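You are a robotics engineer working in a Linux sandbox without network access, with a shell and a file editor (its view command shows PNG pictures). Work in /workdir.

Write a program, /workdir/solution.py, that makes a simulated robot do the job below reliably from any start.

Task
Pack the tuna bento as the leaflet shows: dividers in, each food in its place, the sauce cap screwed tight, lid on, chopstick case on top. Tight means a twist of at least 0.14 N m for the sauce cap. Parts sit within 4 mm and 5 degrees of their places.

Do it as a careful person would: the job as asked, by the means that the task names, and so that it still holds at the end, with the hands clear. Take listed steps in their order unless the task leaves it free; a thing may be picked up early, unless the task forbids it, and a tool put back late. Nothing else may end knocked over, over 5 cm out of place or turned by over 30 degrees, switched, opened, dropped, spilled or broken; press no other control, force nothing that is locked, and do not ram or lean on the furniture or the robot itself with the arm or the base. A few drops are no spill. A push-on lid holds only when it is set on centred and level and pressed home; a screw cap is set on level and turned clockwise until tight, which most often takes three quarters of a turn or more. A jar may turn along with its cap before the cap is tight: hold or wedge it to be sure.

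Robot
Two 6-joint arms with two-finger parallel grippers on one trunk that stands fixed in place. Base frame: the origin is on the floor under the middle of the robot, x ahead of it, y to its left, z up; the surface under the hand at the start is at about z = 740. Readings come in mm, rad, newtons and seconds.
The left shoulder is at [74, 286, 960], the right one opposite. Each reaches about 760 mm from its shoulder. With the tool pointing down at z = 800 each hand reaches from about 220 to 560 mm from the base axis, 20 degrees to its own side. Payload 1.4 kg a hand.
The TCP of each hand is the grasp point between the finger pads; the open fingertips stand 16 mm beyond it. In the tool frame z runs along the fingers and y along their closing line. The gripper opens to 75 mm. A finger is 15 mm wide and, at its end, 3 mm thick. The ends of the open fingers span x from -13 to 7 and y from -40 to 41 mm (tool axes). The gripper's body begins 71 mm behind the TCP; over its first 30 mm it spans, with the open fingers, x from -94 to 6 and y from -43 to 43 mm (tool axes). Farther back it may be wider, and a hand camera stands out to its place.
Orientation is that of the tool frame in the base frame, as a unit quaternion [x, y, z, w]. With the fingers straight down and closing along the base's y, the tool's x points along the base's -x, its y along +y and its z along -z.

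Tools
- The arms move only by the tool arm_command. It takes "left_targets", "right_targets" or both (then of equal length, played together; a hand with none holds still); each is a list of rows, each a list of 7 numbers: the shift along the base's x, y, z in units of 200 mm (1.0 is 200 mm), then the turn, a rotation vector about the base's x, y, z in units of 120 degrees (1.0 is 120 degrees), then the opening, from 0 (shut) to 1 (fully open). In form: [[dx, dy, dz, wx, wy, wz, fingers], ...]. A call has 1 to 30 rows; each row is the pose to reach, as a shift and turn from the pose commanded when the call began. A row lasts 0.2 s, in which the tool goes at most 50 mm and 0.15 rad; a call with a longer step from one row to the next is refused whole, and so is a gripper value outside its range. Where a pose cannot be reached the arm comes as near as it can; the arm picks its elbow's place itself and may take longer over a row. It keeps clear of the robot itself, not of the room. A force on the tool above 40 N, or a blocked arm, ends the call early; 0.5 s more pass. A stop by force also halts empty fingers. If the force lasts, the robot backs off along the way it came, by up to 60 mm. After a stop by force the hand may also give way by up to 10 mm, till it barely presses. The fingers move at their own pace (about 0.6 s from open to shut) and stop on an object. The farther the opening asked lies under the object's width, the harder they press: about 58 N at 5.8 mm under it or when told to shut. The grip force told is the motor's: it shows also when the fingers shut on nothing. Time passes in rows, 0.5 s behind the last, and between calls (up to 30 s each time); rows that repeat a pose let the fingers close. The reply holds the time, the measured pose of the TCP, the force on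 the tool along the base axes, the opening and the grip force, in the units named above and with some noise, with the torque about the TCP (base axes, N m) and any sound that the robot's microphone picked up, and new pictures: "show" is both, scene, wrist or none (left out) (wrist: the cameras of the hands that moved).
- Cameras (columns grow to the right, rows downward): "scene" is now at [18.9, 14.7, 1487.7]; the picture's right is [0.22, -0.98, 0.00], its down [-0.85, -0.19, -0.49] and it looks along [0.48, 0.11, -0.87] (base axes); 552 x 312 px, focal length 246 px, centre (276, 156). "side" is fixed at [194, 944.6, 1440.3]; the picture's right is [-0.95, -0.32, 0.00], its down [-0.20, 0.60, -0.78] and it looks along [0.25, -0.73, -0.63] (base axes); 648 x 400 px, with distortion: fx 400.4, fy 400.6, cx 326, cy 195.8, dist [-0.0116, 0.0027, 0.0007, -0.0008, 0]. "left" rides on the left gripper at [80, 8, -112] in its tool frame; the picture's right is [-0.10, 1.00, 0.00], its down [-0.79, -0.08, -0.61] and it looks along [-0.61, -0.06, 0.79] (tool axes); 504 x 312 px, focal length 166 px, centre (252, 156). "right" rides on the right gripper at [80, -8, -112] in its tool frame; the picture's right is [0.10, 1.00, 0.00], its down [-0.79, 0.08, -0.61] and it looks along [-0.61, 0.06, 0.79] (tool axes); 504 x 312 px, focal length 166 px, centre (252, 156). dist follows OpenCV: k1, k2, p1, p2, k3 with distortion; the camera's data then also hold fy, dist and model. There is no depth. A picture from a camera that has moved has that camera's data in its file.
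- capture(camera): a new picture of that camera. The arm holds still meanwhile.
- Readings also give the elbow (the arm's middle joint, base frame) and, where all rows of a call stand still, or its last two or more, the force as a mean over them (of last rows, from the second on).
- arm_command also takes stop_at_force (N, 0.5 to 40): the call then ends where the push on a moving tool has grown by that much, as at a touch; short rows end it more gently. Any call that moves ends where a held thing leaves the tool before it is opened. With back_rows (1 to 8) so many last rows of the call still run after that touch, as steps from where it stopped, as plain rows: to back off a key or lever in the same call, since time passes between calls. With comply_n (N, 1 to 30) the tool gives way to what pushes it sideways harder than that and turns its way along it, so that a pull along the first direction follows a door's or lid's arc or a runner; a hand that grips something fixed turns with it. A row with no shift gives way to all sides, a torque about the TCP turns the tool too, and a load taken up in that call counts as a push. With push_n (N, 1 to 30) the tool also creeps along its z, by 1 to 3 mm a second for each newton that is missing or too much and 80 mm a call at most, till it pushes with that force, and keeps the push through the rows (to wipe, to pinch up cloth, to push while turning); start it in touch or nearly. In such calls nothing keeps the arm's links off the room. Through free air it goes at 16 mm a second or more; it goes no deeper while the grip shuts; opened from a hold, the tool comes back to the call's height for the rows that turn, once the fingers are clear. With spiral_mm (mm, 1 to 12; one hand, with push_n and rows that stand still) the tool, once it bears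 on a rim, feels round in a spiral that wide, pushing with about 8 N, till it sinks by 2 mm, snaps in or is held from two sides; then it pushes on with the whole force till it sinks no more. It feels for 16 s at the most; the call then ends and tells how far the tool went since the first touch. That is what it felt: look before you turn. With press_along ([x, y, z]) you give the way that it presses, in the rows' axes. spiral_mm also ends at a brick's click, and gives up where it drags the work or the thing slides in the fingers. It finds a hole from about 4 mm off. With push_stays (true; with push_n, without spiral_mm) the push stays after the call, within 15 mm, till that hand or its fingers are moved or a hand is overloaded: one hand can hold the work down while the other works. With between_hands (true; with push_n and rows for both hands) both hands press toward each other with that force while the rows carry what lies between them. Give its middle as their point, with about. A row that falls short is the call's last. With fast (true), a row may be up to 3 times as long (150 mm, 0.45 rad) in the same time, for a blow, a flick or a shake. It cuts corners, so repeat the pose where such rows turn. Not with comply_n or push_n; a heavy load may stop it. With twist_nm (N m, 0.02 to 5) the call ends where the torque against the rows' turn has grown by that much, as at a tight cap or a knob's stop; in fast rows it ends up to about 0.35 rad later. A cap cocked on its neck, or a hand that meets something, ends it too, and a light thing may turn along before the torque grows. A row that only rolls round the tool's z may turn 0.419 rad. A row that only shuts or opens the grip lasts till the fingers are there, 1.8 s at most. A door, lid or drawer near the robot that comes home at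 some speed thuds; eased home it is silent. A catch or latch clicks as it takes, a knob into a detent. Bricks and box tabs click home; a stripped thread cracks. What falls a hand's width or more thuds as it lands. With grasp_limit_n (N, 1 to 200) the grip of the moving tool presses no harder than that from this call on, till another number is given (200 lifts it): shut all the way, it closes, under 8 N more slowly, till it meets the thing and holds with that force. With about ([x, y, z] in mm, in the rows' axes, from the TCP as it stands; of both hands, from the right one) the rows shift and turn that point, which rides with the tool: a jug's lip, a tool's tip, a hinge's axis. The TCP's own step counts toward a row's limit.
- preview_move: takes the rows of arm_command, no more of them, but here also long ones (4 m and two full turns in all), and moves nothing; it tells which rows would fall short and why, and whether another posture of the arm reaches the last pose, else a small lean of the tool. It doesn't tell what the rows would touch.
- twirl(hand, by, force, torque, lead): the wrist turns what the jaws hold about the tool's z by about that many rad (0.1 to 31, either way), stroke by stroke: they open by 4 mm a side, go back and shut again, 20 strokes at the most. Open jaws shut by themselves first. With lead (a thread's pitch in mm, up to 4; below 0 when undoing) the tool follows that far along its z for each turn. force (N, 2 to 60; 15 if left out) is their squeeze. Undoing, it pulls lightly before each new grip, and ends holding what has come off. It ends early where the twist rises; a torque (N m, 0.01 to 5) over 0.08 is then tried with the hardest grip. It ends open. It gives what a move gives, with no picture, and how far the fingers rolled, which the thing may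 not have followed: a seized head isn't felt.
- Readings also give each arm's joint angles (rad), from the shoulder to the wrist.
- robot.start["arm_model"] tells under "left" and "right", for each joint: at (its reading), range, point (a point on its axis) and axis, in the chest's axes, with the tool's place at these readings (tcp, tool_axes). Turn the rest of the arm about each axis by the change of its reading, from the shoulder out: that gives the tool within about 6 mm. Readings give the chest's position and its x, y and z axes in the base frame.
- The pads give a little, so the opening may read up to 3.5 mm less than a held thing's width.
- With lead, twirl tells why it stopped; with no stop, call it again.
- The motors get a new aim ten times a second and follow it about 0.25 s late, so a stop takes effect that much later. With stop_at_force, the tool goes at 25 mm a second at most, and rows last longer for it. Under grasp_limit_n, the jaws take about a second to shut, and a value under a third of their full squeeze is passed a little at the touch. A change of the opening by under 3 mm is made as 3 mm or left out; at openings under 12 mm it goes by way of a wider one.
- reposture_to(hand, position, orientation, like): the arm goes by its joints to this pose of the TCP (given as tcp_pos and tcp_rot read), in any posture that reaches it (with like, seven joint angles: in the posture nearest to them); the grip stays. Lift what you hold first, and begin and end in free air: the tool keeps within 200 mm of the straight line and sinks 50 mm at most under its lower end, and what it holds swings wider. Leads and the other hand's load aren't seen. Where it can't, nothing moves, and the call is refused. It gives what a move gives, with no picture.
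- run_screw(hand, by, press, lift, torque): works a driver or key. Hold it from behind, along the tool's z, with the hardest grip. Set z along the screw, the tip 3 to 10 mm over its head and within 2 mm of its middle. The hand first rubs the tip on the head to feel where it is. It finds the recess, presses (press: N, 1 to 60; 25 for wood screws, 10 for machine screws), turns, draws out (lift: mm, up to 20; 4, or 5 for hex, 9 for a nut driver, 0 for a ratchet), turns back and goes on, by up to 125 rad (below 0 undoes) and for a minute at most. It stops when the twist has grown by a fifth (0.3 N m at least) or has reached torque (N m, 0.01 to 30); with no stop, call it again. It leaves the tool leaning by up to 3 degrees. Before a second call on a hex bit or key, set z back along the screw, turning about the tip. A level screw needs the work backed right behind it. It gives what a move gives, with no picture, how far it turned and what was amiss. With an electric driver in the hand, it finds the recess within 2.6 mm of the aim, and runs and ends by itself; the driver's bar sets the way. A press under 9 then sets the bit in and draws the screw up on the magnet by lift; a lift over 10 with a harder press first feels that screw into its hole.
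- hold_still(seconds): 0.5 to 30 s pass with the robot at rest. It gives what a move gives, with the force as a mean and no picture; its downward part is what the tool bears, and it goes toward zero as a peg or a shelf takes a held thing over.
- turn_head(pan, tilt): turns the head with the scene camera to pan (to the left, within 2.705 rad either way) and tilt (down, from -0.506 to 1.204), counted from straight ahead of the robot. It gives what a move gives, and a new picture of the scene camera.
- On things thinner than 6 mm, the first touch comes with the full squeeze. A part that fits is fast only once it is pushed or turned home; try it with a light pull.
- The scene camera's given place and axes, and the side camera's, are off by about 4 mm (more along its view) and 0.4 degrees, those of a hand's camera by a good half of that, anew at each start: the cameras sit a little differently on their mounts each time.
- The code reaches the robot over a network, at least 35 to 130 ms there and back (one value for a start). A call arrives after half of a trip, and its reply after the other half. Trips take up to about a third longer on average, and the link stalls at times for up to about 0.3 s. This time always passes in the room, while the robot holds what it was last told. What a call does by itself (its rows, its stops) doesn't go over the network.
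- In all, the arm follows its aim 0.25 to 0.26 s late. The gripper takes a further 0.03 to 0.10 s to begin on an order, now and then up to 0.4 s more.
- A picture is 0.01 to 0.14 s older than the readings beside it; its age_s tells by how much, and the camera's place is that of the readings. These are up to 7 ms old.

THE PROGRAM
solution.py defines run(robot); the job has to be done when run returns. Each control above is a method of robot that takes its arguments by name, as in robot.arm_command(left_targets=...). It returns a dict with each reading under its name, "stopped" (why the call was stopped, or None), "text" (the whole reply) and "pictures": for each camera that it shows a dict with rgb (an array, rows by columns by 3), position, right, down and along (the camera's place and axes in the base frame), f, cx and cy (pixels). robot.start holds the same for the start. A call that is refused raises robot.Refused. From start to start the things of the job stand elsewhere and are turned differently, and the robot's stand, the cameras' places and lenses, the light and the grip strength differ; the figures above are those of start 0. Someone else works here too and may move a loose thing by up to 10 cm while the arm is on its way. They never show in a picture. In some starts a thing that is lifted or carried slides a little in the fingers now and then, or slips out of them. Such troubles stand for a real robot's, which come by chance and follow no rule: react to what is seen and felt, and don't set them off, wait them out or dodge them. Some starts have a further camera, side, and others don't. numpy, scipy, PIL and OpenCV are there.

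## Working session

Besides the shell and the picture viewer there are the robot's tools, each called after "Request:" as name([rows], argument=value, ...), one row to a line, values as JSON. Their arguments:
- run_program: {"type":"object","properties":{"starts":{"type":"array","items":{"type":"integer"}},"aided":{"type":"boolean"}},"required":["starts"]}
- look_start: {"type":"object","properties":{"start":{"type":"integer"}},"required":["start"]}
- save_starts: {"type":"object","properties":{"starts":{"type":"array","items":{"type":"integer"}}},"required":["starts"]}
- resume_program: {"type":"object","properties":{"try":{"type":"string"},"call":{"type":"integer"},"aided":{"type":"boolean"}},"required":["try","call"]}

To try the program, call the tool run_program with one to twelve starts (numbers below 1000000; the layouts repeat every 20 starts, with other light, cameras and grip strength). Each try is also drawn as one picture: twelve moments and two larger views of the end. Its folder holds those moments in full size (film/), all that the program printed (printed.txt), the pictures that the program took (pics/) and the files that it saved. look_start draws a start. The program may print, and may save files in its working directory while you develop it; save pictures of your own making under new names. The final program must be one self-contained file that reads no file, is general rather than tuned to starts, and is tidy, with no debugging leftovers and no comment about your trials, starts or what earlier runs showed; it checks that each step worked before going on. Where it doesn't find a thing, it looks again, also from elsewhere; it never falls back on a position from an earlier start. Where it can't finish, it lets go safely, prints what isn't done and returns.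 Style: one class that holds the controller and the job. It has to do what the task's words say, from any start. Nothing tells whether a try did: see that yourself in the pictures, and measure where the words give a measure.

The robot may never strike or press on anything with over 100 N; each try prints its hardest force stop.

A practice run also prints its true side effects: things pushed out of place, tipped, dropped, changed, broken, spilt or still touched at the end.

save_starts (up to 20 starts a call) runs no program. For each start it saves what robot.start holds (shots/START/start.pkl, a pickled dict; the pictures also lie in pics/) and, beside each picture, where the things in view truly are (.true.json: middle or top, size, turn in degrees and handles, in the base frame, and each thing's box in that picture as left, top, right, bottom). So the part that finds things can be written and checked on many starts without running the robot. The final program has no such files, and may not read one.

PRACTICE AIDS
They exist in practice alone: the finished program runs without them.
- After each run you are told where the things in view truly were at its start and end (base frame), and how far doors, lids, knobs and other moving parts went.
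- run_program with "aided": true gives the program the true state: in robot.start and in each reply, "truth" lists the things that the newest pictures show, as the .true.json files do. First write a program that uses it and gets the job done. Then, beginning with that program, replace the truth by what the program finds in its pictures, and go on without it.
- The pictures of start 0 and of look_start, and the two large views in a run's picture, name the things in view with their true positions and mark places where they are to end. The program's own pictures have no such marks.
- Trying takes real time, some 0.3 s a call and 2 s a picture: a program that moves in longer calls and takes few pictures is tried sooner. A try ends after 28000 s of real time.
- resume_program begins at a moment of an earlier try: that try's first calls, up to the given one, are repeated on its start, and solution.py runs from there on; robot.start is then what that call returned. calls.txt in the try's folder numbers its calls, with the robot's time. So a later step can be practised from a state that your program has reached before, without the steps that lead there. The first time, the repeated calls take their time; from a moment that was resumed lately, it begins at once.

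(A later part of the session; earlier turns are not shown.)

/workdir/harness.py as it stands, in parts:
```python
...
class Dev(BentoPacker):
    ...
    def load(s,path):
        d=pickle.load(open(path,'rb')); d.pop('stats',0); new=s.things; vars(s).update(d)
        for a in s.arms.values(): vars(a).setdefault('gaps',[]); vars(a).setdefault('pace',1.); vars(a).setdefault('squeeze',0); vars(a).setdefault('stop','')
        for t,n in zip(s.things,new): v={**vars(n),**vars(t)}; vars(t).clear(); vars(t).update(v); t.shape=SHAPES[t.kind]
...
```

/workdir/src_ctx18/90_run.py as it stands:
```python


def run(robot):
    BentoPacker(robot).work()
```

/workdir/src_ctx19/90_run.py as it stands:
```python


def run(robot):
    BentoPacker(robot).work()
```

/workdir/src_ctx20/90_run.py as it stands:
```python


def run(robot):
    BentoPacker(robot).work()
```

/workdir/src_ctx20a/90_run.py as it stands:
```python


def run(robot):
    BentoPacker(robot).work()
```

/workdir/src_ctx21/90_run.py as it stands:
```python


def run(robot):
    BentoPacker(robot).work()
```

View /workdir/tmp/a.png

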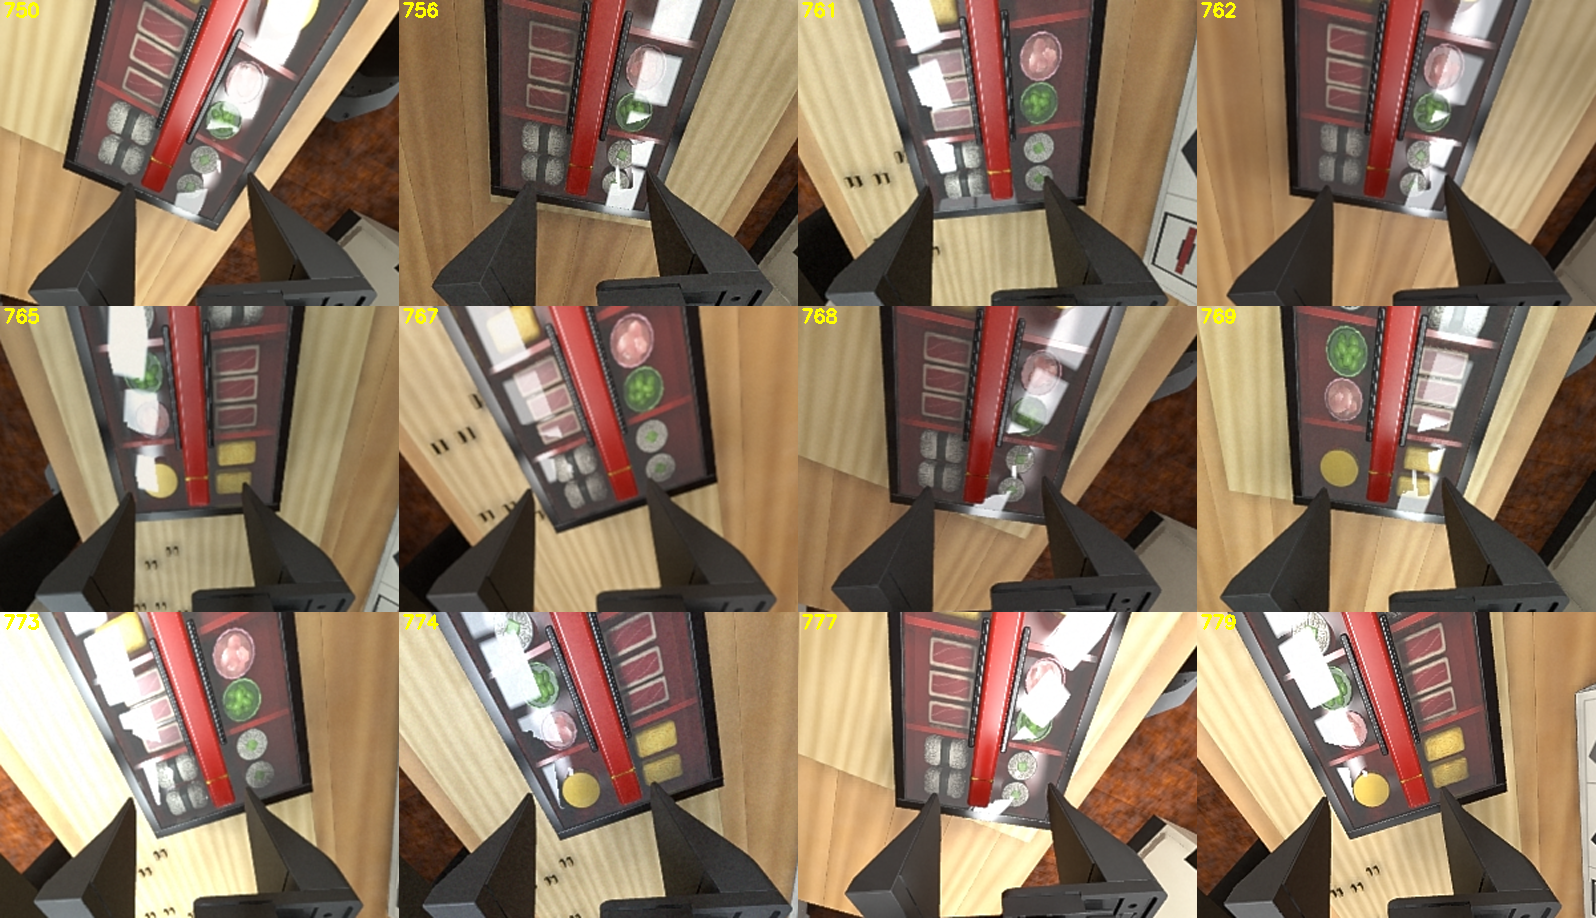

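View /workdir/runs/073_start779/film.png

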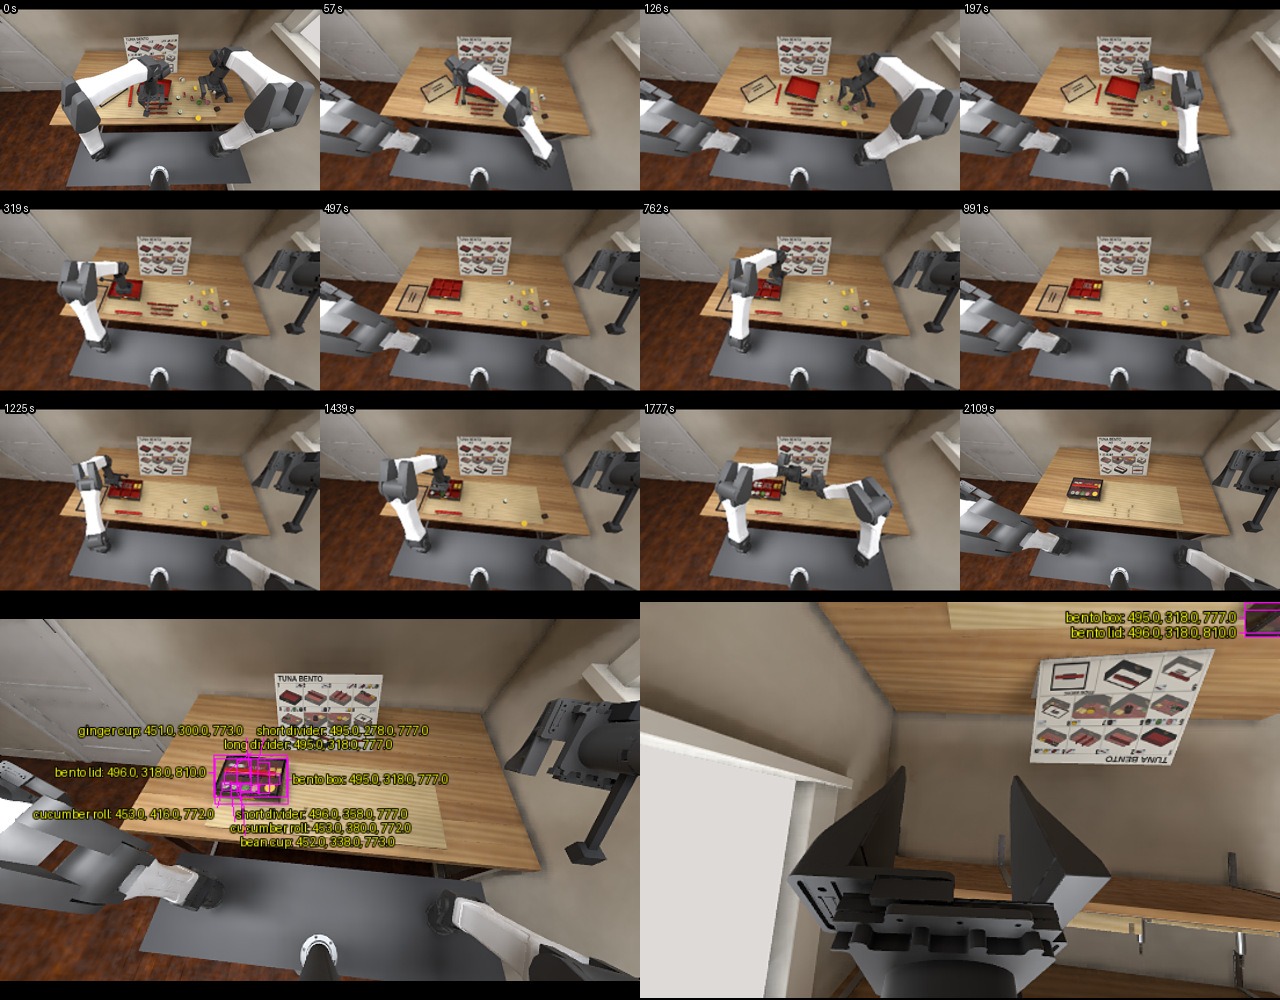

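```bash
cd /workdir && awk '$2>1560 && $2<1900 {printf "%s:%s:%s ", $1,$2,substr($4,1,3)}' runs/073_start779/calls.txt | fold -w 220; echo; ls runs/073_start779/pics | grep -E "right.png" | tail -15 | tr '\n' ' '; cat runs/073_start779/pics/$(ls runs/073_start779/pics | grep right.json | tail -1) | tr -d ' \n' | cut -c1-700; echo; grep -n "TIGHT\|SHOWING" src/*.py; sed -n 1,179p src/20_class.py
```

```text
985:1562.1:arm 986:1567.1:arm 987:1567.2:cap 988:1568.8:arm 989:1568.8:cap 990:1570.7:arm 991:1570.7:cap 992:1571.9:arm 993:1572.0:cap 994:1574.6:arm 995:1576.8:arm 996:1583.5:arm 997:1588.8:arm 998:1588.9:cap 999:1590.5
:arm 1000:1590.6:cap 1001:1591.8:arm 1002:1591.9:cap 1003:1593.9:arm 1004:1594.0:cap 1005:1595.2:arm 1006:1596.0:arm 1007:1597.3:arm 1008:1597.4:cap 1009:1598.6:arm 1010:1599.8:arm 1011:1601.0:arm 1012:1602.1:arm 1013:16
03.3:arm 1014:1604.1:arm 1015:1604.1:cap 1016:1605.6:arm 1017:1607.5:arm 1018:1610.4:arm 1019:1610.4:cap 1020:1617.7:arm 1021:1621.5:arm 1022:1621.5:cap 1023:1623.4:arm 1024:1623.4:cap 1025:1625.1:arm 1026:1625.1:cap 102
7:1626.3:arm 1028:1627.5:arm 1029:1628.7:arm 1030:1629.5:arm 1031:1629.5:cap 1032:1631.0:arm 1033:1632.9:arm 1034:1633.0:cap 1035:1639.2:arm 1036:1639.2:cap 1037:1641.3:arm 1038:1642.0:arm 1039:1643.4:arm 1040:1644.8:arm
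 1041:1646.8:arm 1042:1646.8:cap 1043:1652.1:arm 1044:1658.8:arm 1045:1659.5:arm 1046:1659.6:cap 1047:1661.6:arm 1048:1661.7:cap 1049:1662.9:arm 1050:1663.7:arm 1051:1663.7:cap 1052:1665.2:arm 1053:1665.2:cap 1054:1666.5
:arm 1055:1667.6:arm 1056:1668.8:arm 1057:1670.0:arm 1058:1671.1:arm 1059:1672.3:arm 1060:1673.1:arm 1061:1673.2:cap 1062:1674.6:arm 1063:1676.6:arm 1064:1676.6:cap 1065:1683.3:arm 1066:1685.7:arm 1067:1685.8:cap 1068:16
88.1:arm 1069:1690.5:arm 1070:1690.5:cap 1071:1691.8:arm 1072:1693.0:arm 1073:1693.0:cap 1074:1694.9:arm 1075:1696.5:arm 1076:1701.6:arm 1077:1703.2:arm 1078:1707.8:arm 1079:1709.2:arm 1080:1711.3:arm 1081:1718.0:arm 108
2:1719.2:arm 1083:1719.2:cap 1084:1721.2:arm 1085:1724.0:arm 1086:1730.6:arm 1087:1733.6:arm 1088:1735.2:arm 1089:1737.3:arm 1090:1744.0:arm 1091:1746.2:arm 1092:1746.2:cap 1093:1751.3:arm 1094:1756.1:arm 1095:1758.7:arm
 1096:1758.7:cap 1097:1760.4:arm 1098:1760.4:cap 1099:1761.6:arm 1100:1762.4:arm 1101:1762.5:cap 1102:1764.1:arm 1103:1764.2:cap 1104:1766.4:arm 1105:1777.0:arm 1106:1778.7:arm 1107:1782.5:arm 1108:1784.3:arm 1109:1794.9
:arm 1110:1796.2:arm 1111:1800.0:arm 1112:1801.8:arm 1113:1814.0:arm 1114:1815.3:arm 1115:1819.1:arm 1116:1820.9:arm 1117:1831.9:arm 1118:1833.2:arm 1119:1837.0:arm 1120:1838.8:arm 1121:1841.2:arm 1122:1841.9:rep 1123:18
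52.5:arm 1124:1853.9:arm 1125:1858.1:arm 1126:1860.1:arm 1127:1863.6:arm 1128:1873.8:arm 1129:1875.2:arm 1130:1879.6:arm 1131:1881.6:arm 1132:1885.2:arm 1133:1885.9:rep 1134:1887.6:arm 1135:1888.4:rep 1136:1890.2:arm 113
7:1892.7:arm 1138:1897.4:arm 1139:1898.2:rep 
859_right.png 865_right.png 866_right.png 896_right.png 898_right.png 900_right.png 903_right.png 907_right.png 912_right.png 978_right.png 980_right.png 982_right.png 984_right.png 988_right.png 994_right.png {"position":[313.8,12.7,938.4],"right":[-0.1013,0.9944,0.0313],"down":[0.7837,0.0604,0.6182],"along":[0.6129,0.0871,-0.7854],"f":166.2,"cx":252.0,"cy":156.0,"age_s":0.077}

src/18_grips.py:33:SHOWING, TIGHT = np.array([-0.35, 0.52, 1.7, 0.15, -0.55, 0]), 0.2
src/40_job.py:293:        self.reach('left', forward('left', SHOWING))
src/40_job.py:328:            stopped = not self.follow('left', path, twist_nm=TIGHT)
# ---------------------------------------------------------------- the controller and the job

KINDS = (['box', 'lid', 'case', 'long divider'] + ['short divider'] * 2 + ['tuna'] * 3 + ['omelette'] * 2
         + ['rice ball'] * 2 + ['ginger cup', 'bean cup'] + ['roll'] * 2 + ['pot', 'cap'])
PARKED = {'left': np.array([1.25, -0.15, 1.5, 1.4, 0, 0]), 'right': np.array([-0.15, -0.4, 1.3, 1.4, 0, 0])}
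JOINT_LEVER = np.array([400, 450, 450, 250, 180, 120])
# How far a joint may jump as it breaks loose, backward and forward.
JOINT_JOLT = np.array([[2, 9, 5, 4, 2.5, 2.5], [2, 5, 5, 4, 2.5, 2.5]]) / 1e3
JOINT_CHOICES = np.c_[tuple(grid(*[[0, 1]] * 6))][1:]


class BentoPacker:
    def __init__(self, robot):
        self.robot = robot
        self.rng = np.random.default_rng(0)
        self.arms = {hand: SimpleNamespace(q=None, goal=None, command=None, slack=np.zeros(6), width=75.0, squeeze=0,
                                           opening=75.0, hold=0, sliding=None, lifted=None, gaps=[], pace=1.0,
                                           stop='', rows=np.arange(36) + 36 * k)
                     for k, hand in enumerate(SIDE)}
        self.things = [SimpleNamespace(number=k, kind=kind, shape=SHAPES[kind], pose=None, holder=None, origin=None,
                                       place=None, seated=False, doubtful=False, tumbled=False, ambiguous=False,
                                       ignored=False, heading=np.zeros(3), shunned=[], tries=0, misses=0,
                                       rows=np.arange(6) + 72 + 6 * k)
                       for k, kind in enumerate(KINDS)]
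        self.box, self.lid, self.case, *self.dividers = self.things[:6]
        self.pot, self.cap = self.things[-2:]
        self.gains, self.blurs, self.fixtures, self.floors, self.board, self.leaflet = {}, {}, [], [], None, None
        self.front, self.examined, self.packed, self.box_cost = np.eye(4), None, [], np.inf
        self.capping = self.tight = False
        self.setback = (RuntimeError, ValueError, robot.Refused)
        self.begin_anew()
        self.take_readings(robot.start)

    # ------------------------------------------------------------ moving the arms

    def take_readings(self, reply):
        for hand, arm in self.arms.items():
            angles, side = reply[hand + '_joint angles'], SIDE[hand]
            tool = forward(hand, [-side * angles[0], angles[1], angles[3], angles[4],
                                  side * (angles[5] - np.pi / 2), side * angles[6]])
            tool[:3, 3] = reply[hand + '_tcp_pos']
            self.joints_moved(arm, inverse(hand, tool))
            arm.width, arm.squeeze = reply[hand + '_width'], reply[hand + '_grip_force']
        return reply

    def joints_moved(self, arm, q):
        """Follows the joints' play; the wandering part of the errors is forgotten with the way covered."""
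        if arm.q is not None:
            moved = np.sign(q - arm.q) * np.maximum(abs(q - arm.q) - 0.0015, 0)
            arm.slack = np.clip(arm.slack + moved / 0.003, -1, 1)
            kept, rows = np.exp(-norm(moved) / 0.6 - 0.2 * np.minimum(abs(moved) / 0.01, 1)), arm.rows[WANDER]
            arm.errors[WANDER] *= kept
            self.cov[rows] *= kept[:, None]
            self.cov[:, rows] *= kept
            self.cov[rows, rows] += (1 - kept**2) * ERROR_SPREAD[WANDER]**2
        arm.q = q
        if arm.command is None:
            arm.goal = q

    def tool(self, hand):
        arm = self.arms[hand]
        return true_tool(hand, arm.q, arm.slack, arm.errors)

    def joints_for(self, hand, tools):
        """The readings at which the tool truly has these poses, coming from where the arm is."""
        arm, q = self.arms[hand], inverse(hand, tools)
        for _ in range(3):
            slack = np.clip(arm.slack + (q - arm.q) / 0.006, -1, 1)
            q = inverse(hand, forward(hand, q) @ inv(true_tool(hand, q, slack, arm.errors)) @ tools)
        return q

    def regain_command(self, hand):
        """Rows count from the commanded pose, which is unknown at the start and after a stop: set it anew."""
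        arm = self.arms[hand]
        q = np.clip(arm.q, JOINT_LOW, JOINT_HIGH)
        tool = forward(hand, q - JOINT_SINK)
        arm.command, arm.goal = q, q
        try:
            self.take_readings(self.robot.reposture_to(
                hand=hand, position=tool[:3, 3].tolist(),
                orientation=Rotation.from_matrix(tool[:3, :3]).as_quat().tolist()))
        except self.robot.Refused:
            arm.command = arm.q + JOINT_SINK

    def play(self, hand, commands, opening=None, **options):
        """Runs the arm through these joint commands; returns the last reply, or None if it was stopped."""
        arm = self.arms[hand]
        if arm.command is None:
            self.regain_command(hand)
        arm.opening = arm.opening if opening is None else float(np.clip(opening, 0, 75))
        dense = [arm.command]
        for q in commands:
            step = untwist(inv(forward(hand, dense[-1])) @ forward(hand, q))
            count = int(max(norm(step[:3]) / 44, norm(step[3:]) / 0.135, abs(q - dense[-1]).max() / 0.15)) + 1
            dense += list(np.linspace(dense[-1], q, count + 1)[1:])
        for first in range(1, len(dense), 30):
            start, tools = (forward(hand, q - JOINT_SINK) for q in (arm.command, dense[first:first + 30]))
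            rows = np.c_[(tools - start)[:, :3, 3] / 200, untwist(tools @ inv(start))[:, 3:] / (120 * DEG),
                         np.full(len(tools), arm.opening / 75)]
            reply = self.take_readings(self.robot.arm_command(**{hand + '_targets': rows.tolist()}, **options))
            arm.command, arm.stop = dense[first + len(tools) - 1], reply['stopped'] or ''
            if reply['stopped'] or 'push_n' in options or any('out of reach' in key for key in reply):
                for each in self.arms.values():
                    each.command, each.goal = None, each.q
                reply = None
                break
        self.check_hold(hand)
        return reply

    def check_hold(self, hand):
        arm, thing = self.arms[hand], self.held(hand)
        slack = lambda: thing.kind in TENDER and arm.squeeze < 0.35
        if thing is not None and slack():
            self.take_readings(self.robot.hold_still(seconds=0.5))
        if thing is not None and (slack() or arm.width < arm.hold):
            pose = self.where(thing)
            self.assume(thing, shift(z=BOARD_Z + thing.shape.half[2] - pose[2, 3]) @ pose, np.eye(6))
            thing.doubtful = thing.tumbled = True
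            raise RuntimeError(f'the {thing.kind} slipped out of the fingers')

    def follow(self, hand, path, opening=None, **options):
        """Follows a path of readings, each joint led by as much as friction holds it back."""
        arm = self.arms[hand]
        if arm.command is None:
            self.regain_command(hand)
        path = np.vstack([arm.goal, path])
        lag = friction_lag(hand, path)
        lead, commands = np.clip((arm.command - arm.goal) / lag[0], -1, 1), []
        for k in range(1, len(path)):
            lead = np.clip(lead + (path[k] - path[k - 1]) / 0.004, -1, 1)
            commands.append(path[k] + lead * lag[k])
        arm.goal = path[-1]
        return self.play(hand, commands + commands[-1:] * 2, opening, **options)

    def sweep(self, hand, way, pace):
        """A path by the joints through these angles, which slows down towards each of them."""
        path = [self.arms[hand].goal]
        for goal in way:
            start = path[-1]
            step = untwist(inv(forward(hand, start)) @ forward(hand, goal))
            count = max(norm(step[:3]) / 34, norm(step[3:]) / 0.11, abs(goal - start).max() / 0.11) / pace
            if count > 0.05:
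                share = np.r_[np.linspace(0, 1 - 0.4 / max(count, 1), int(count) + 2)[1:], 1]
                path += list(start + share[:, None] * (goal - start))
        return path[1:] + path[-1:]

    def miss(self, hand, target):
        return untwist(inv(self.tool(hand)) @ target)

    def settle(self, hand, target, tolerance, tries=6):
        """Works the tool up to this pose against the joints' friction, moving as few joints as will do.
        An outstretched arm swings past its aim, and is then given smaller steps."""
        arm, tolerance = self.arms[hand], np.array(tolerance)
        for _ in range(tries):
            miss = self.miss(hand, target) / tolerance
            if arm.command is None or abs(miss).max() < 1:
                break
            slopes = (untwist(inv(forward(hand, arm.q)) @ forward(hand, arm.q + 1e-5 * np.eye(6))) / tolerance).T * 1e5
            some = slopes * JOINT_CHOICES[:, None]
            ways = np.linalg.solve(np.swapaxes(some, 1, 2) @ some + 400 * np.eye(6), (miss @ some)[..., None])[..., 0]
            jolt = (JOINT_CHOICES * (norm(slopes, axis=0) * JOINT_JOLT[(ways > 0) * 1, np.arange(6)])**2).sum(1)
            way = arm.pace * ways[np.argmin(((ways @ slopes.T - miss)**2).sum(1) + 0.4 * jolt)]
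            sign, lag = np.sign(way), friction_lag(hand, arm.q) * (0.7 + 0.3 * arm.pace)
            lead = np.clip(sign * (arm.command - arm.q) + np.maximum(0.002, 0.6 * abs(way)),
                           lag + arm.errors[12:18] * (1 - sign * arm.slack) + abs(way), 1.4 * lag + 0.012 + abs(way))
            self.play(hand, [np.where(sign, arm.q + sign * lead, arm.command)] * 3)
            before, after = (miss * tolerance)[:3], self.miss(hand, target)[:3]
            swung = norm(before) > 3.5 and after @ before < -0.6 * before @ before
            arm.pace = np.clip(arm.pace * (0.45 if swung else 1.25), 0.2, 1)
        self.relax(hand)

    def relax(self, hand):
        """Takes the strain off joints that stick far behind their command, lest they jump later."""
        arm = self.arms[hand]
        lag = friction_lag(hand, arm.q)
        if arm.command is not None and (abs(arm.command - arm.q) > 1.15 * lag).any():
            self.play(hand, [np.clip(arm.command, arm.q - 0.7 * lag, arm.q + 0.7 * lag)])
        arm.goal = arm.q
```

```bash
cd /workdir && grep -l -i crack runs/*/printed.txt | head; cat exp/j1.py | head -120; grep -h -i "torque" runs/070_start7{20,27,28,31}/printed.txt | cut -c1-230 | head -50
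```

```text
def experiment(s):
    s.quiet=True; go(s,*resume(s))
```

```bash
cd /workdir && cat build.sh; ls exp | head -40; ls *.py; grep -n -i "torque" dev*.py exp/*.py 2>/dev/null | cut -c1-220 | head; ls runs/070_start720 | head -20; grep -c . runs/070_start720/printed.txt; grep -h -i -E "twist|torq" runs/0[67]*_start*/printed.txt | cut -c1-200 | head -20
```

```text
#!/bin/bash
# ./build.sh            -> final solution.py ; ./build.sh exp/NAME.py -> solution.py with dev harness
cd /workdir; cat src/[0-8]*.py > lib.py
if [ -z "$1" ]; then cat lib.py src/90_run.py > solution.py
elif [ "$1" != lib ]; then (echo "import os; os.environ['OMP_NUM_THREADS']=os.environ['OPENBLAS_NUM_THREADS']='1'"; cat lib.py harness.py "$1") > solution.py; fi
c1.py
d0.py
d1.py
d2.py
d3.py
data1.py
e1.py
e2.py
e3.py
e4.py
e5.py
e6.py
g1.py
g2.py
g3.py
g4.py
g5.py
g6.py
g7.py
g9.py
j1.py
j2.py
j3.py
k1.py
m1.py
m2.py
o1.py
o2.py
s1.py
t1.py
ctl.py
dev.py
final_ctx20.py
final_ctx21.py
geo.py
harness.py
kin.py
lib.py
mock.py
mont.py
solution.py
summ.py
up.py
exp/e3.py:16:        s.follow(h,s.joints_for(h,at(-20,np.array([b-.15,b])))); s.say(round(b,1),untwist(inv(at(0,b))@s.tool(h))*U,s.force(h),np.round(s.robot.last[h+'_torque'],2).tolist())
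exp/e4.py:8:            r=s.follow(h,s.joints_for(h,at(z,np.linspace(b-.5,b,5)[1:])),**k); s.say(round(b,1),untwist(inv(at(0,b))@s.tool(h))*U,s.force(h),np.round(s.robot.last[h+'_torque'],2).tolist(),round(arm.command[5]
exp/e5.py:11:        s.say(z,step,nm,'press',f,'got to',round(now(),2),s.force(h),s.robot.last[h+'_torque'][2])
box.stamp
box.state
calls.pkl
calls.txt
cap.stamp
cap.state
case.stamp
case.state
check.stamp
check.state
cups.stamp
cups.state
dividers.stamp
dividers.state
fan.stamp
fan.state
film
film.png
lid.stamp
lid.state
1
left_torque: [-0.01, 0.09, -0.1]
right_torque: [0.01, -0.08, -0.01]
```

```bash
cd /workdir && cat harness.py; cat sb.sh lg.sh; python - <<'E'
import pickle
c=pickle.load(open('runs/070_start720/calls.pkl','rb')); print(type(c),len(c)); x=c[900]; print(type(x), str(x)[:1500])
E
```

```text
# ======== dev harness
import sys, pickle, time, traceback
np.set_printoptions(precision=1, suppress=True, linewidth=170)
NAME={'closed box':'box','bento box':'box','seared tuna slice':'tuna','omelette slice':'omelette','cucumber roll':'roll','bento lid':'lid'}
U=np.array([1,1,1,1/DEG,1/DEG,1/DEG])
def tpose(t): return shift(*t['centre'])@turn(2,t['yaw']*DEG)
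STATS=[0,0]; _search,_fit=search,fit_edges
def search(*a,**k): r=_search(*a,**k); STATS[:]=r[2],0; return r
def fit_edges(*a,**k): r=_fit(*a,**k); STATS[1]=max(STATS[1],r[2]); return r
class Tap:
    def __init__(s,robot): s._r=robot; s.start=robot.start; s.Refused=robot.Refused; s.n=0; s.t=robot.start.get('t',0); s.last=dict(robot.start); s.f=open('calls.pkl','wb'); s.packer=None; MOCK or pickle.dump((0,'start',{},{k:v for k,v in robot.start.items() if k not in('pictures',)}),s.f)
    drop=None
    def dropped(s,kw):
        h,at,kind=s.drop; s.drop=None; rows=kw[h+'_targets']; k=min(max(int((at-s.t)/.2),0),27); w=min((s.last[h+'_width']+12)/75,1)
        s._r.arm_command(**{h+'_targets':rows[:k]+[rows[min(k+j,len(rows)-1)][:6]+[w] for j in range(3)]}); s.n+=1
        r=dict(s._r.arm_command(**{h+'_targets':[[0]*7]*5},show='both')); r['stopped']='forced drop'
        print(f'[{s.n}] FORCED DROP',kind,h,r[h+'_tcp_pos'],[(t['centre'],t['yaw'],t['tilt']) for t in r.get('truth',[]) if NAME.get(t['name'],t['name'])==kind]); return r
    def __getattr__(s,name):
        def call(**kw):
            s.n+=1
            try: r=s.dropped(kw) if name=='arm_command' and s.drop and s.drop[0]+'_targets' in kw and not {'push_n','twist_nm'}&set(kw) and s.t+.2*len(kw[s.drop[0]+'_targets'])>s.drop[1] else getattr(s._r,name)(**kw)
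            except s.Refused as e: print(f'[{s.n}] REFUSED',name,str(e)[:200]); raise
            s.last.update({k:v for k,v in r.items() if k!='pictures'}); s.t=r.get('t',s.t); s.pics=r.get('pictures')
            odd={k:v for k,v in r.items() if 'out of reach' in k or 'sound' in k or 'hear' in k or (k=='stopped' and v)}
            if 'push_n' in kw: odd=r['text'].split('chest')[-1][-400:]
            if odd: print(f'[{s.n}] t={s.t}',name,str(odd)[:400])
            pickle.dump((s.n,name,kw,{k:v for k,v in r.items() if k not in('pictures','truth')}),s.f); s.f.flush()
            return r
        return call
class Dev(BentoPacker):
    def __init__(s,robot):
        s.obs=open('obs.pkl','wb'); s.quiet=False; s.t0=time.time(); super().__init__(Tap(robot))
    stats=property(lambda s:tuple(STATS))
    def say(s,*a): print(f'[{s.robot.n}] t={s.robot.t:.0f}',*a)
    def truth(s,kind): return [t for t in s.robot.last.get('truth',[]) if NAME.get(t['name'],t['name'])==kind]
    def of(s,kind): return [t for t in s.things if t.kind==kind]
    def from_truth(s):
        for kind in set(KINDS):
            for th,t in zip(s.of(kind),sorted(s.truth(kind),key=lambda t:-t['centre'][0])):
                P=tpose(t); flat=t['tilt']==0; s.assume(th,P,s.spread(th,P,4,.6 if flat else 3,.005 if flat else .03 if t['tilt']<5 else .3,.03))
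        s.set_room(shift(*s.of('long divider')[0].pose[:3,3]))
    def view_of(s,camera,picture):
        v=super().view_of(camera,picture); v.n=s.robot.n; v.camera=camera; v.width=s.arms[camera].width if camera in s.arms else 0; v.gains=np.median(s.gains.get(camera,[np.ones(3)])[-9:],0); return v
    def observe(s,view,thing,*a,**k):
        rows=np.r_[:78,thing.rows]; M0,J=s.expect(view,thing); cov=J@s.cov[np.ix_(rows,rows)]@J.T; blocks=s.blocks(s.camera(view),[thing])
        ok=super().observe(view,thing,*a,**k); M1,_=s.expect(view,thing)
        pickle.dump(dict(n=view.n,hand=view.hand,width=view.width,gains=view.gains,kind=thing.kind,held=thing.holder,stats=s.stats[:2],M0=M0,M1=M1,cov=cov,ok=ok,blocks=blocks,cam=s.camera(view)),s.obs); s.obs.flush()
        if not(s.quiet and ok): s.say(' see',thing.kind,thing.holder or '',untwist(inv(M0)@M1)*U if ok else 'FAILED %.2f %.2f'%s.stats[:2])
        return ok
    def layout(s):
        T=pickle.load(open('/workdir/tmp/truths.pkl','rb')); box=lambda L:np.array([t['centre'] for t in L if t['name']=='bento box'][0])
        return min(range(20),key=lambda n:norm(box(T[n])-box(s.robot.start['truth'])))
    def force(s,hand='left'): return np.array(s.robot.last.get(hand+'_mean force',s.robot.last[hand+'_ft_force']))
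    def save(s,name):
        pickle.dump({k:v for k,v in vars(s).items() if k not in('robot','obs','t0','setback')},open(name+'.state','wb')); s.say('state saved',name); open(name+'.stamp','w').write(repr((s.robot.t,list(s.robot.last['left_tcp_pos']))))
    def load(s,path):
        d=pickle.load(open(path,'rb')); d.pop('stats',0); new=s.things; vars(s).update(d)
        for a in s.arms.values(): vars(a).setdefault('gaps',[]); vars(a).setdefault('pace',1.); vars(a).setdefault('squeeze',0); vars(a).setdefault('stop','')
        for t,n in zip(s.things,new): v={**vars(n),**vars(t)}; vars(t).clear(); vars(t).update(v); t.shape=SHAPES[t.kind]
    def hold_pot(s):
        s.fingers('right',0,grasp_limit_n=30); s.say(' HOLD POT',s.arms['right'].width); return super().hold_pot()
    def drag_box(s): s.say('DRAG',s.where(s.box)[:3,3],s.box_cost,s.box_costs(s.where(s.box)[None])); super().drag_box(); s.say(' dragged',s.where(s.box)[:3,3],s.box_cost)
    def take(s,th,way):
        if th.holder!=way.hand:
            g=way.grip; T=s.where(th)@g.pose; a=untwist(inv(g.pose)@g.held)[3:]/DEG
            s.say('PICK',th.kind,way.hand,s.where(th)[:3,3],'tilt %.0f tool tilt %.0f askew %.0f open %.0f/%.0f cost %.1f/%.1f'%(tilt_of(s.where(th))/DEG,tilt_of(T@FLIP)/DEG,norm(a),g.opening,g.width,getattr(g,'cost',0),getattr(way,'cost',0)),*(('->',way.goal[:3,3],'yaw %.0f tilt %.0f'%(yaw_of(way.goal)/DEG,tilt_of(way.goal)/DEG)) if hasattr(way,'goal') else ()))
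        return super().take(th,way)
    def raise_fallen(s,th): s.say('FALLEN',th.kind,th.holder,s.where(th)[:3,3],s.where(th)[:3,1],s.where(th)[:3,2],s.where(s.box)[:3,3]); return super().raise_fallen(th)
    def true_off(s,th):
        T=s.truth(th.kind); B=s.truth('box')
        if not T or not B or th.place is None: return ''
        B=tpose(B[0]); B=B@turn(2,np.pi*(B[:3,0]@s.where(s.box)[:3,0]<0)); t=min(T,key=lambda t:norm(t['centre']-(B@th.place)[:3,3])); d=inv(th.place)@inv(B)@tpose(t)
        return 'true %s yaw %.0f tilt %.0f'%(d[:3,3].round(0),wrap(yaw_of(d),np.pi)/DEG*bool(th.shape.period),t['tilt'])
    def inspect(s,things):
        for th in things:
            super().inspect([th]); d=inv(th.place)@th.pose
            s.say('SITS' if s.sits(th) else 'OFF',th.kind,d[:3,3],'yaw %.1f tilt %.1f'%(wrap(yaw_of(d),np.pi)/DEG*bool(th.shape.period),tilt_of(d)/DEG),'doubt'*bool(th.doubtful),s.true_off(th))
    def grasp(s,h,th,g):
        m=s.miss(h,s.where(th)@g.pose)*U
        try: super().grasp(h,th,g); s.robot.drop=VICTIM(s,h,th)
        finally: s.say(' grasp miss',m,'width',s.arms[h].width,'force',s.robot.last.get(h+'_grip_force'))
    def release(s,h,goal,holder,sw):
        th=s.held(h); s.robot.drop=None
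        if holder: s.say(' release',untwist(inv(s.frame(holder)@goal)@s.where(th))*U,'width',s.arms[h].width,s.true_off(th))
        return super().release(h,goal,holder,sw)
    def gauge(s,b,g,w): s.say(' GAUGE',b.kind,'%.1f'%(s.arms[b.holder].width+.25*s.arms[b.holder].squeeze),g.width,[t['tilt'] for t in sorted(s.truth(b.kind),key=lambda t:norm(t['centre']-s.where(b)[:3,3]))[:1]]); super().gauge(b,g,w)
    def offsets(s,th,goal):
        h=super().offsets(th,goal); s.say(' height %.1f'%h[:,2].max(),untwist(inv(s.where(s.box)@goal)@s.where(th))*U,s.force()); return h
    def back_off(s):
        s.setbacks=getattr(s,'setbacks',0)+1; s.say('setback',s.setbacks)
        if s.setbacks>LIMIT: raise KeyError('too many setbacks')
        super().back_off()
    def table_views(s,count):
        s.sweeps=getattr(s,'sweeps',0)+1; s.say('table views')
        if s.sweeps>LIMIT+1: raise KeyError('too many sweeps')
        return super().table_views(count)
    def look_for(s,th,p,r):
        s.merits=[]; n=s.robot.n; ok=super().look_for(th,p,r); s.say(' look for',th.kind,p[:3,3],r,'from',n,'%.2f'%ok,'' if th.pose is None else 'tilt %.0f'%(tilt_of(s.where(th))/DEG)); return ok
    def sees_pot(s,goal):
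        ok=super().sees_pot(goal); s.say(' SEES POT',ok,s.pot.pose[:3,3],'%.2f %.2f'%s.stats[:2]); return ok
    def turn_down(s,arc):
        th=s.held('left'); rel=lambda:(inv(s.where(s.box))@s.where(th))[:3,3]-arc[0,:3,3]; old=s.approach; out=[rel()]
        def approach(*a): old(*a); out.append(rel()); out.append('F%.0f'%s.force()[2])
        s.approach=approach
        try: super().turn_down(arc)
        finally: del s.approach; s.say(' TURN',th.kind,len(arc),*out)
    def noted(s,thing,each,found):
        if not s.quiet: s.say(' noted',thing.kind,each.pose[:3,3],'tilt %.0f share %.2f outline %.2f merit %.0f'%(tilt_of(each.pose)/DEG,each.share,each.outline,each.merit))
    def error(s,th):
        T=[t for t in s.robot.last.get('truth',[]) if NAME.get(t['name'],t['name'])==th.kind] or [t for t in s.robot.start.get('truth',[]) if NAME.get(t['name'],t['name'])==th.kind]
        if th.pose is None: return th.kind+' MISSING'
        if not T: return ''
        P=s.where(th); t=min(T,key=lambda t:norm(t['centre']-P[:3,3])); d=P[:3,3]-t['centre']; tl=tilt_of(P)/DEG; dy=abs(wrap(yaw_of(P)-t['yaw']*DEG,np.pi))/DEG*bool(th.shape.period)
        return f"{th.kind} off {norm(d[:2]):.0f} dz {d[2]:.0f} tilt {tl:.0f}/{t['tilt']:.0f} yaw {dy:.0f}" if norm(d[:2])>20 or abs(tl-t['tilt'])>8 or(dy>8 and tl<45) else ''
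MOCK=False; LIMIT=9
def VICTIM(s,h,th): return None
def phases(s):
    def pack(*kinds): return lambda:[s.pack(k) for k in kinds]
    return dict(survey=lambda:s.attempt('survey',s.survey),box=lambda:s.attempt('box',s.place_box),dividers=pack('long divider','short divider'),fan=lambda:s.attempt('fan',s.face_fan),
        tuna=pack('tuna'),omelette=pack('omelette'),rice=pack('rice ball'),cups=pack('ginger cup','bean cup'),rolls=pack('roll'),pot=pack('pot'),
        cap=lambda:s.attempt('cap',s.seal_pot),check=lambda:s.attempt('check',s.check_over),lid=pack('lid'),case=pack('case'))
def go(s,*names):
    for name in names or phases(s):
        s.say('=====',name); s.setbacks=s.sweeps=0; phases(s)[name](); s.save(name); s.done=name
def resume(s):
    import glob
    for f in sorted(glob.glob('/workdir/runs/*/*.stamp'))[::-1]:
        t,p=eval(open(f).read())
        if s.robot.start['t']>0 and abs(t-s.robot.start['t'])<.35 and norm(np.subtract(p,s.robot.start['left_tcp_pos']))<2:
            s.load(f[:-5]+'state'); s.quiet=True; s.say('loaded',f); N=list(phases(s)); name=f.split('/')[-1][:-6]
            return N[N.index(name)+1:] if name in N else N
    return list(phases(s))
def run(robot):
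    import contextlib
    s=Dev(robot); s.done=''; err=''
    with open('log.txt','w',buffering=1) as f, contextlib.redirect_stdout(sys.stdout if MOCK else f):
        try: experiment(s)
        except Exception: print(traceback.format_exc()); err=traceback.format_exc().splitlines()[-1]
    s.say('done',s.done,err,'real',round(time.time()-s.t0),'cpu',round(time.process_time()))
#!/bin/bash
# sb.sh RUN [starts] : phases, setbacks, misplacements
for d in runs/$1_start*; do n=${d##*start}; if [ -n "$2" ] && [[ ! " $2 " =~ " $n " ]]; then continue; fi
echo "--- $n: $(grep '] t=.*=====' $d/log.txt | sed 's/ t=[0-9]* ===== /:/; s/\[//; s/\]//' | tr '\n' ' ')"
grep -v '^  \|^Trace\|^$\|^During\|state saved\|=====' $d/log.txt | awk '/^\[/{n=$1} /^[a-z][a-z ]*: /&&!/^head/{print n,$0} / OFF |REFUSED|heard|stopped.:|out of reach|table views/{print}' | sed 's/ t=[0-9.]*//; s/  */ /g; s/placing the //' | cut -c1-150; done
#!/bin/bash
# lg.sh RUN_START PHASE [lines] : log from that phase on
r=runs/${1/_/_start}; echo "--- $1"; sed -n "/===== $2/,\$p" $r/log.txt | grep -v '^  \|^Trace\|^$\|^During\|state saved' | sed 's/ t=[0-9.]*//; s/  */ /g' | cut -c1-230 | head -${3:-60}
<class 'tuple'> 4Traceback (most recent call last):
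  File "<stdin>", line 2, in <module>
IndexError: tuple index out of range
```

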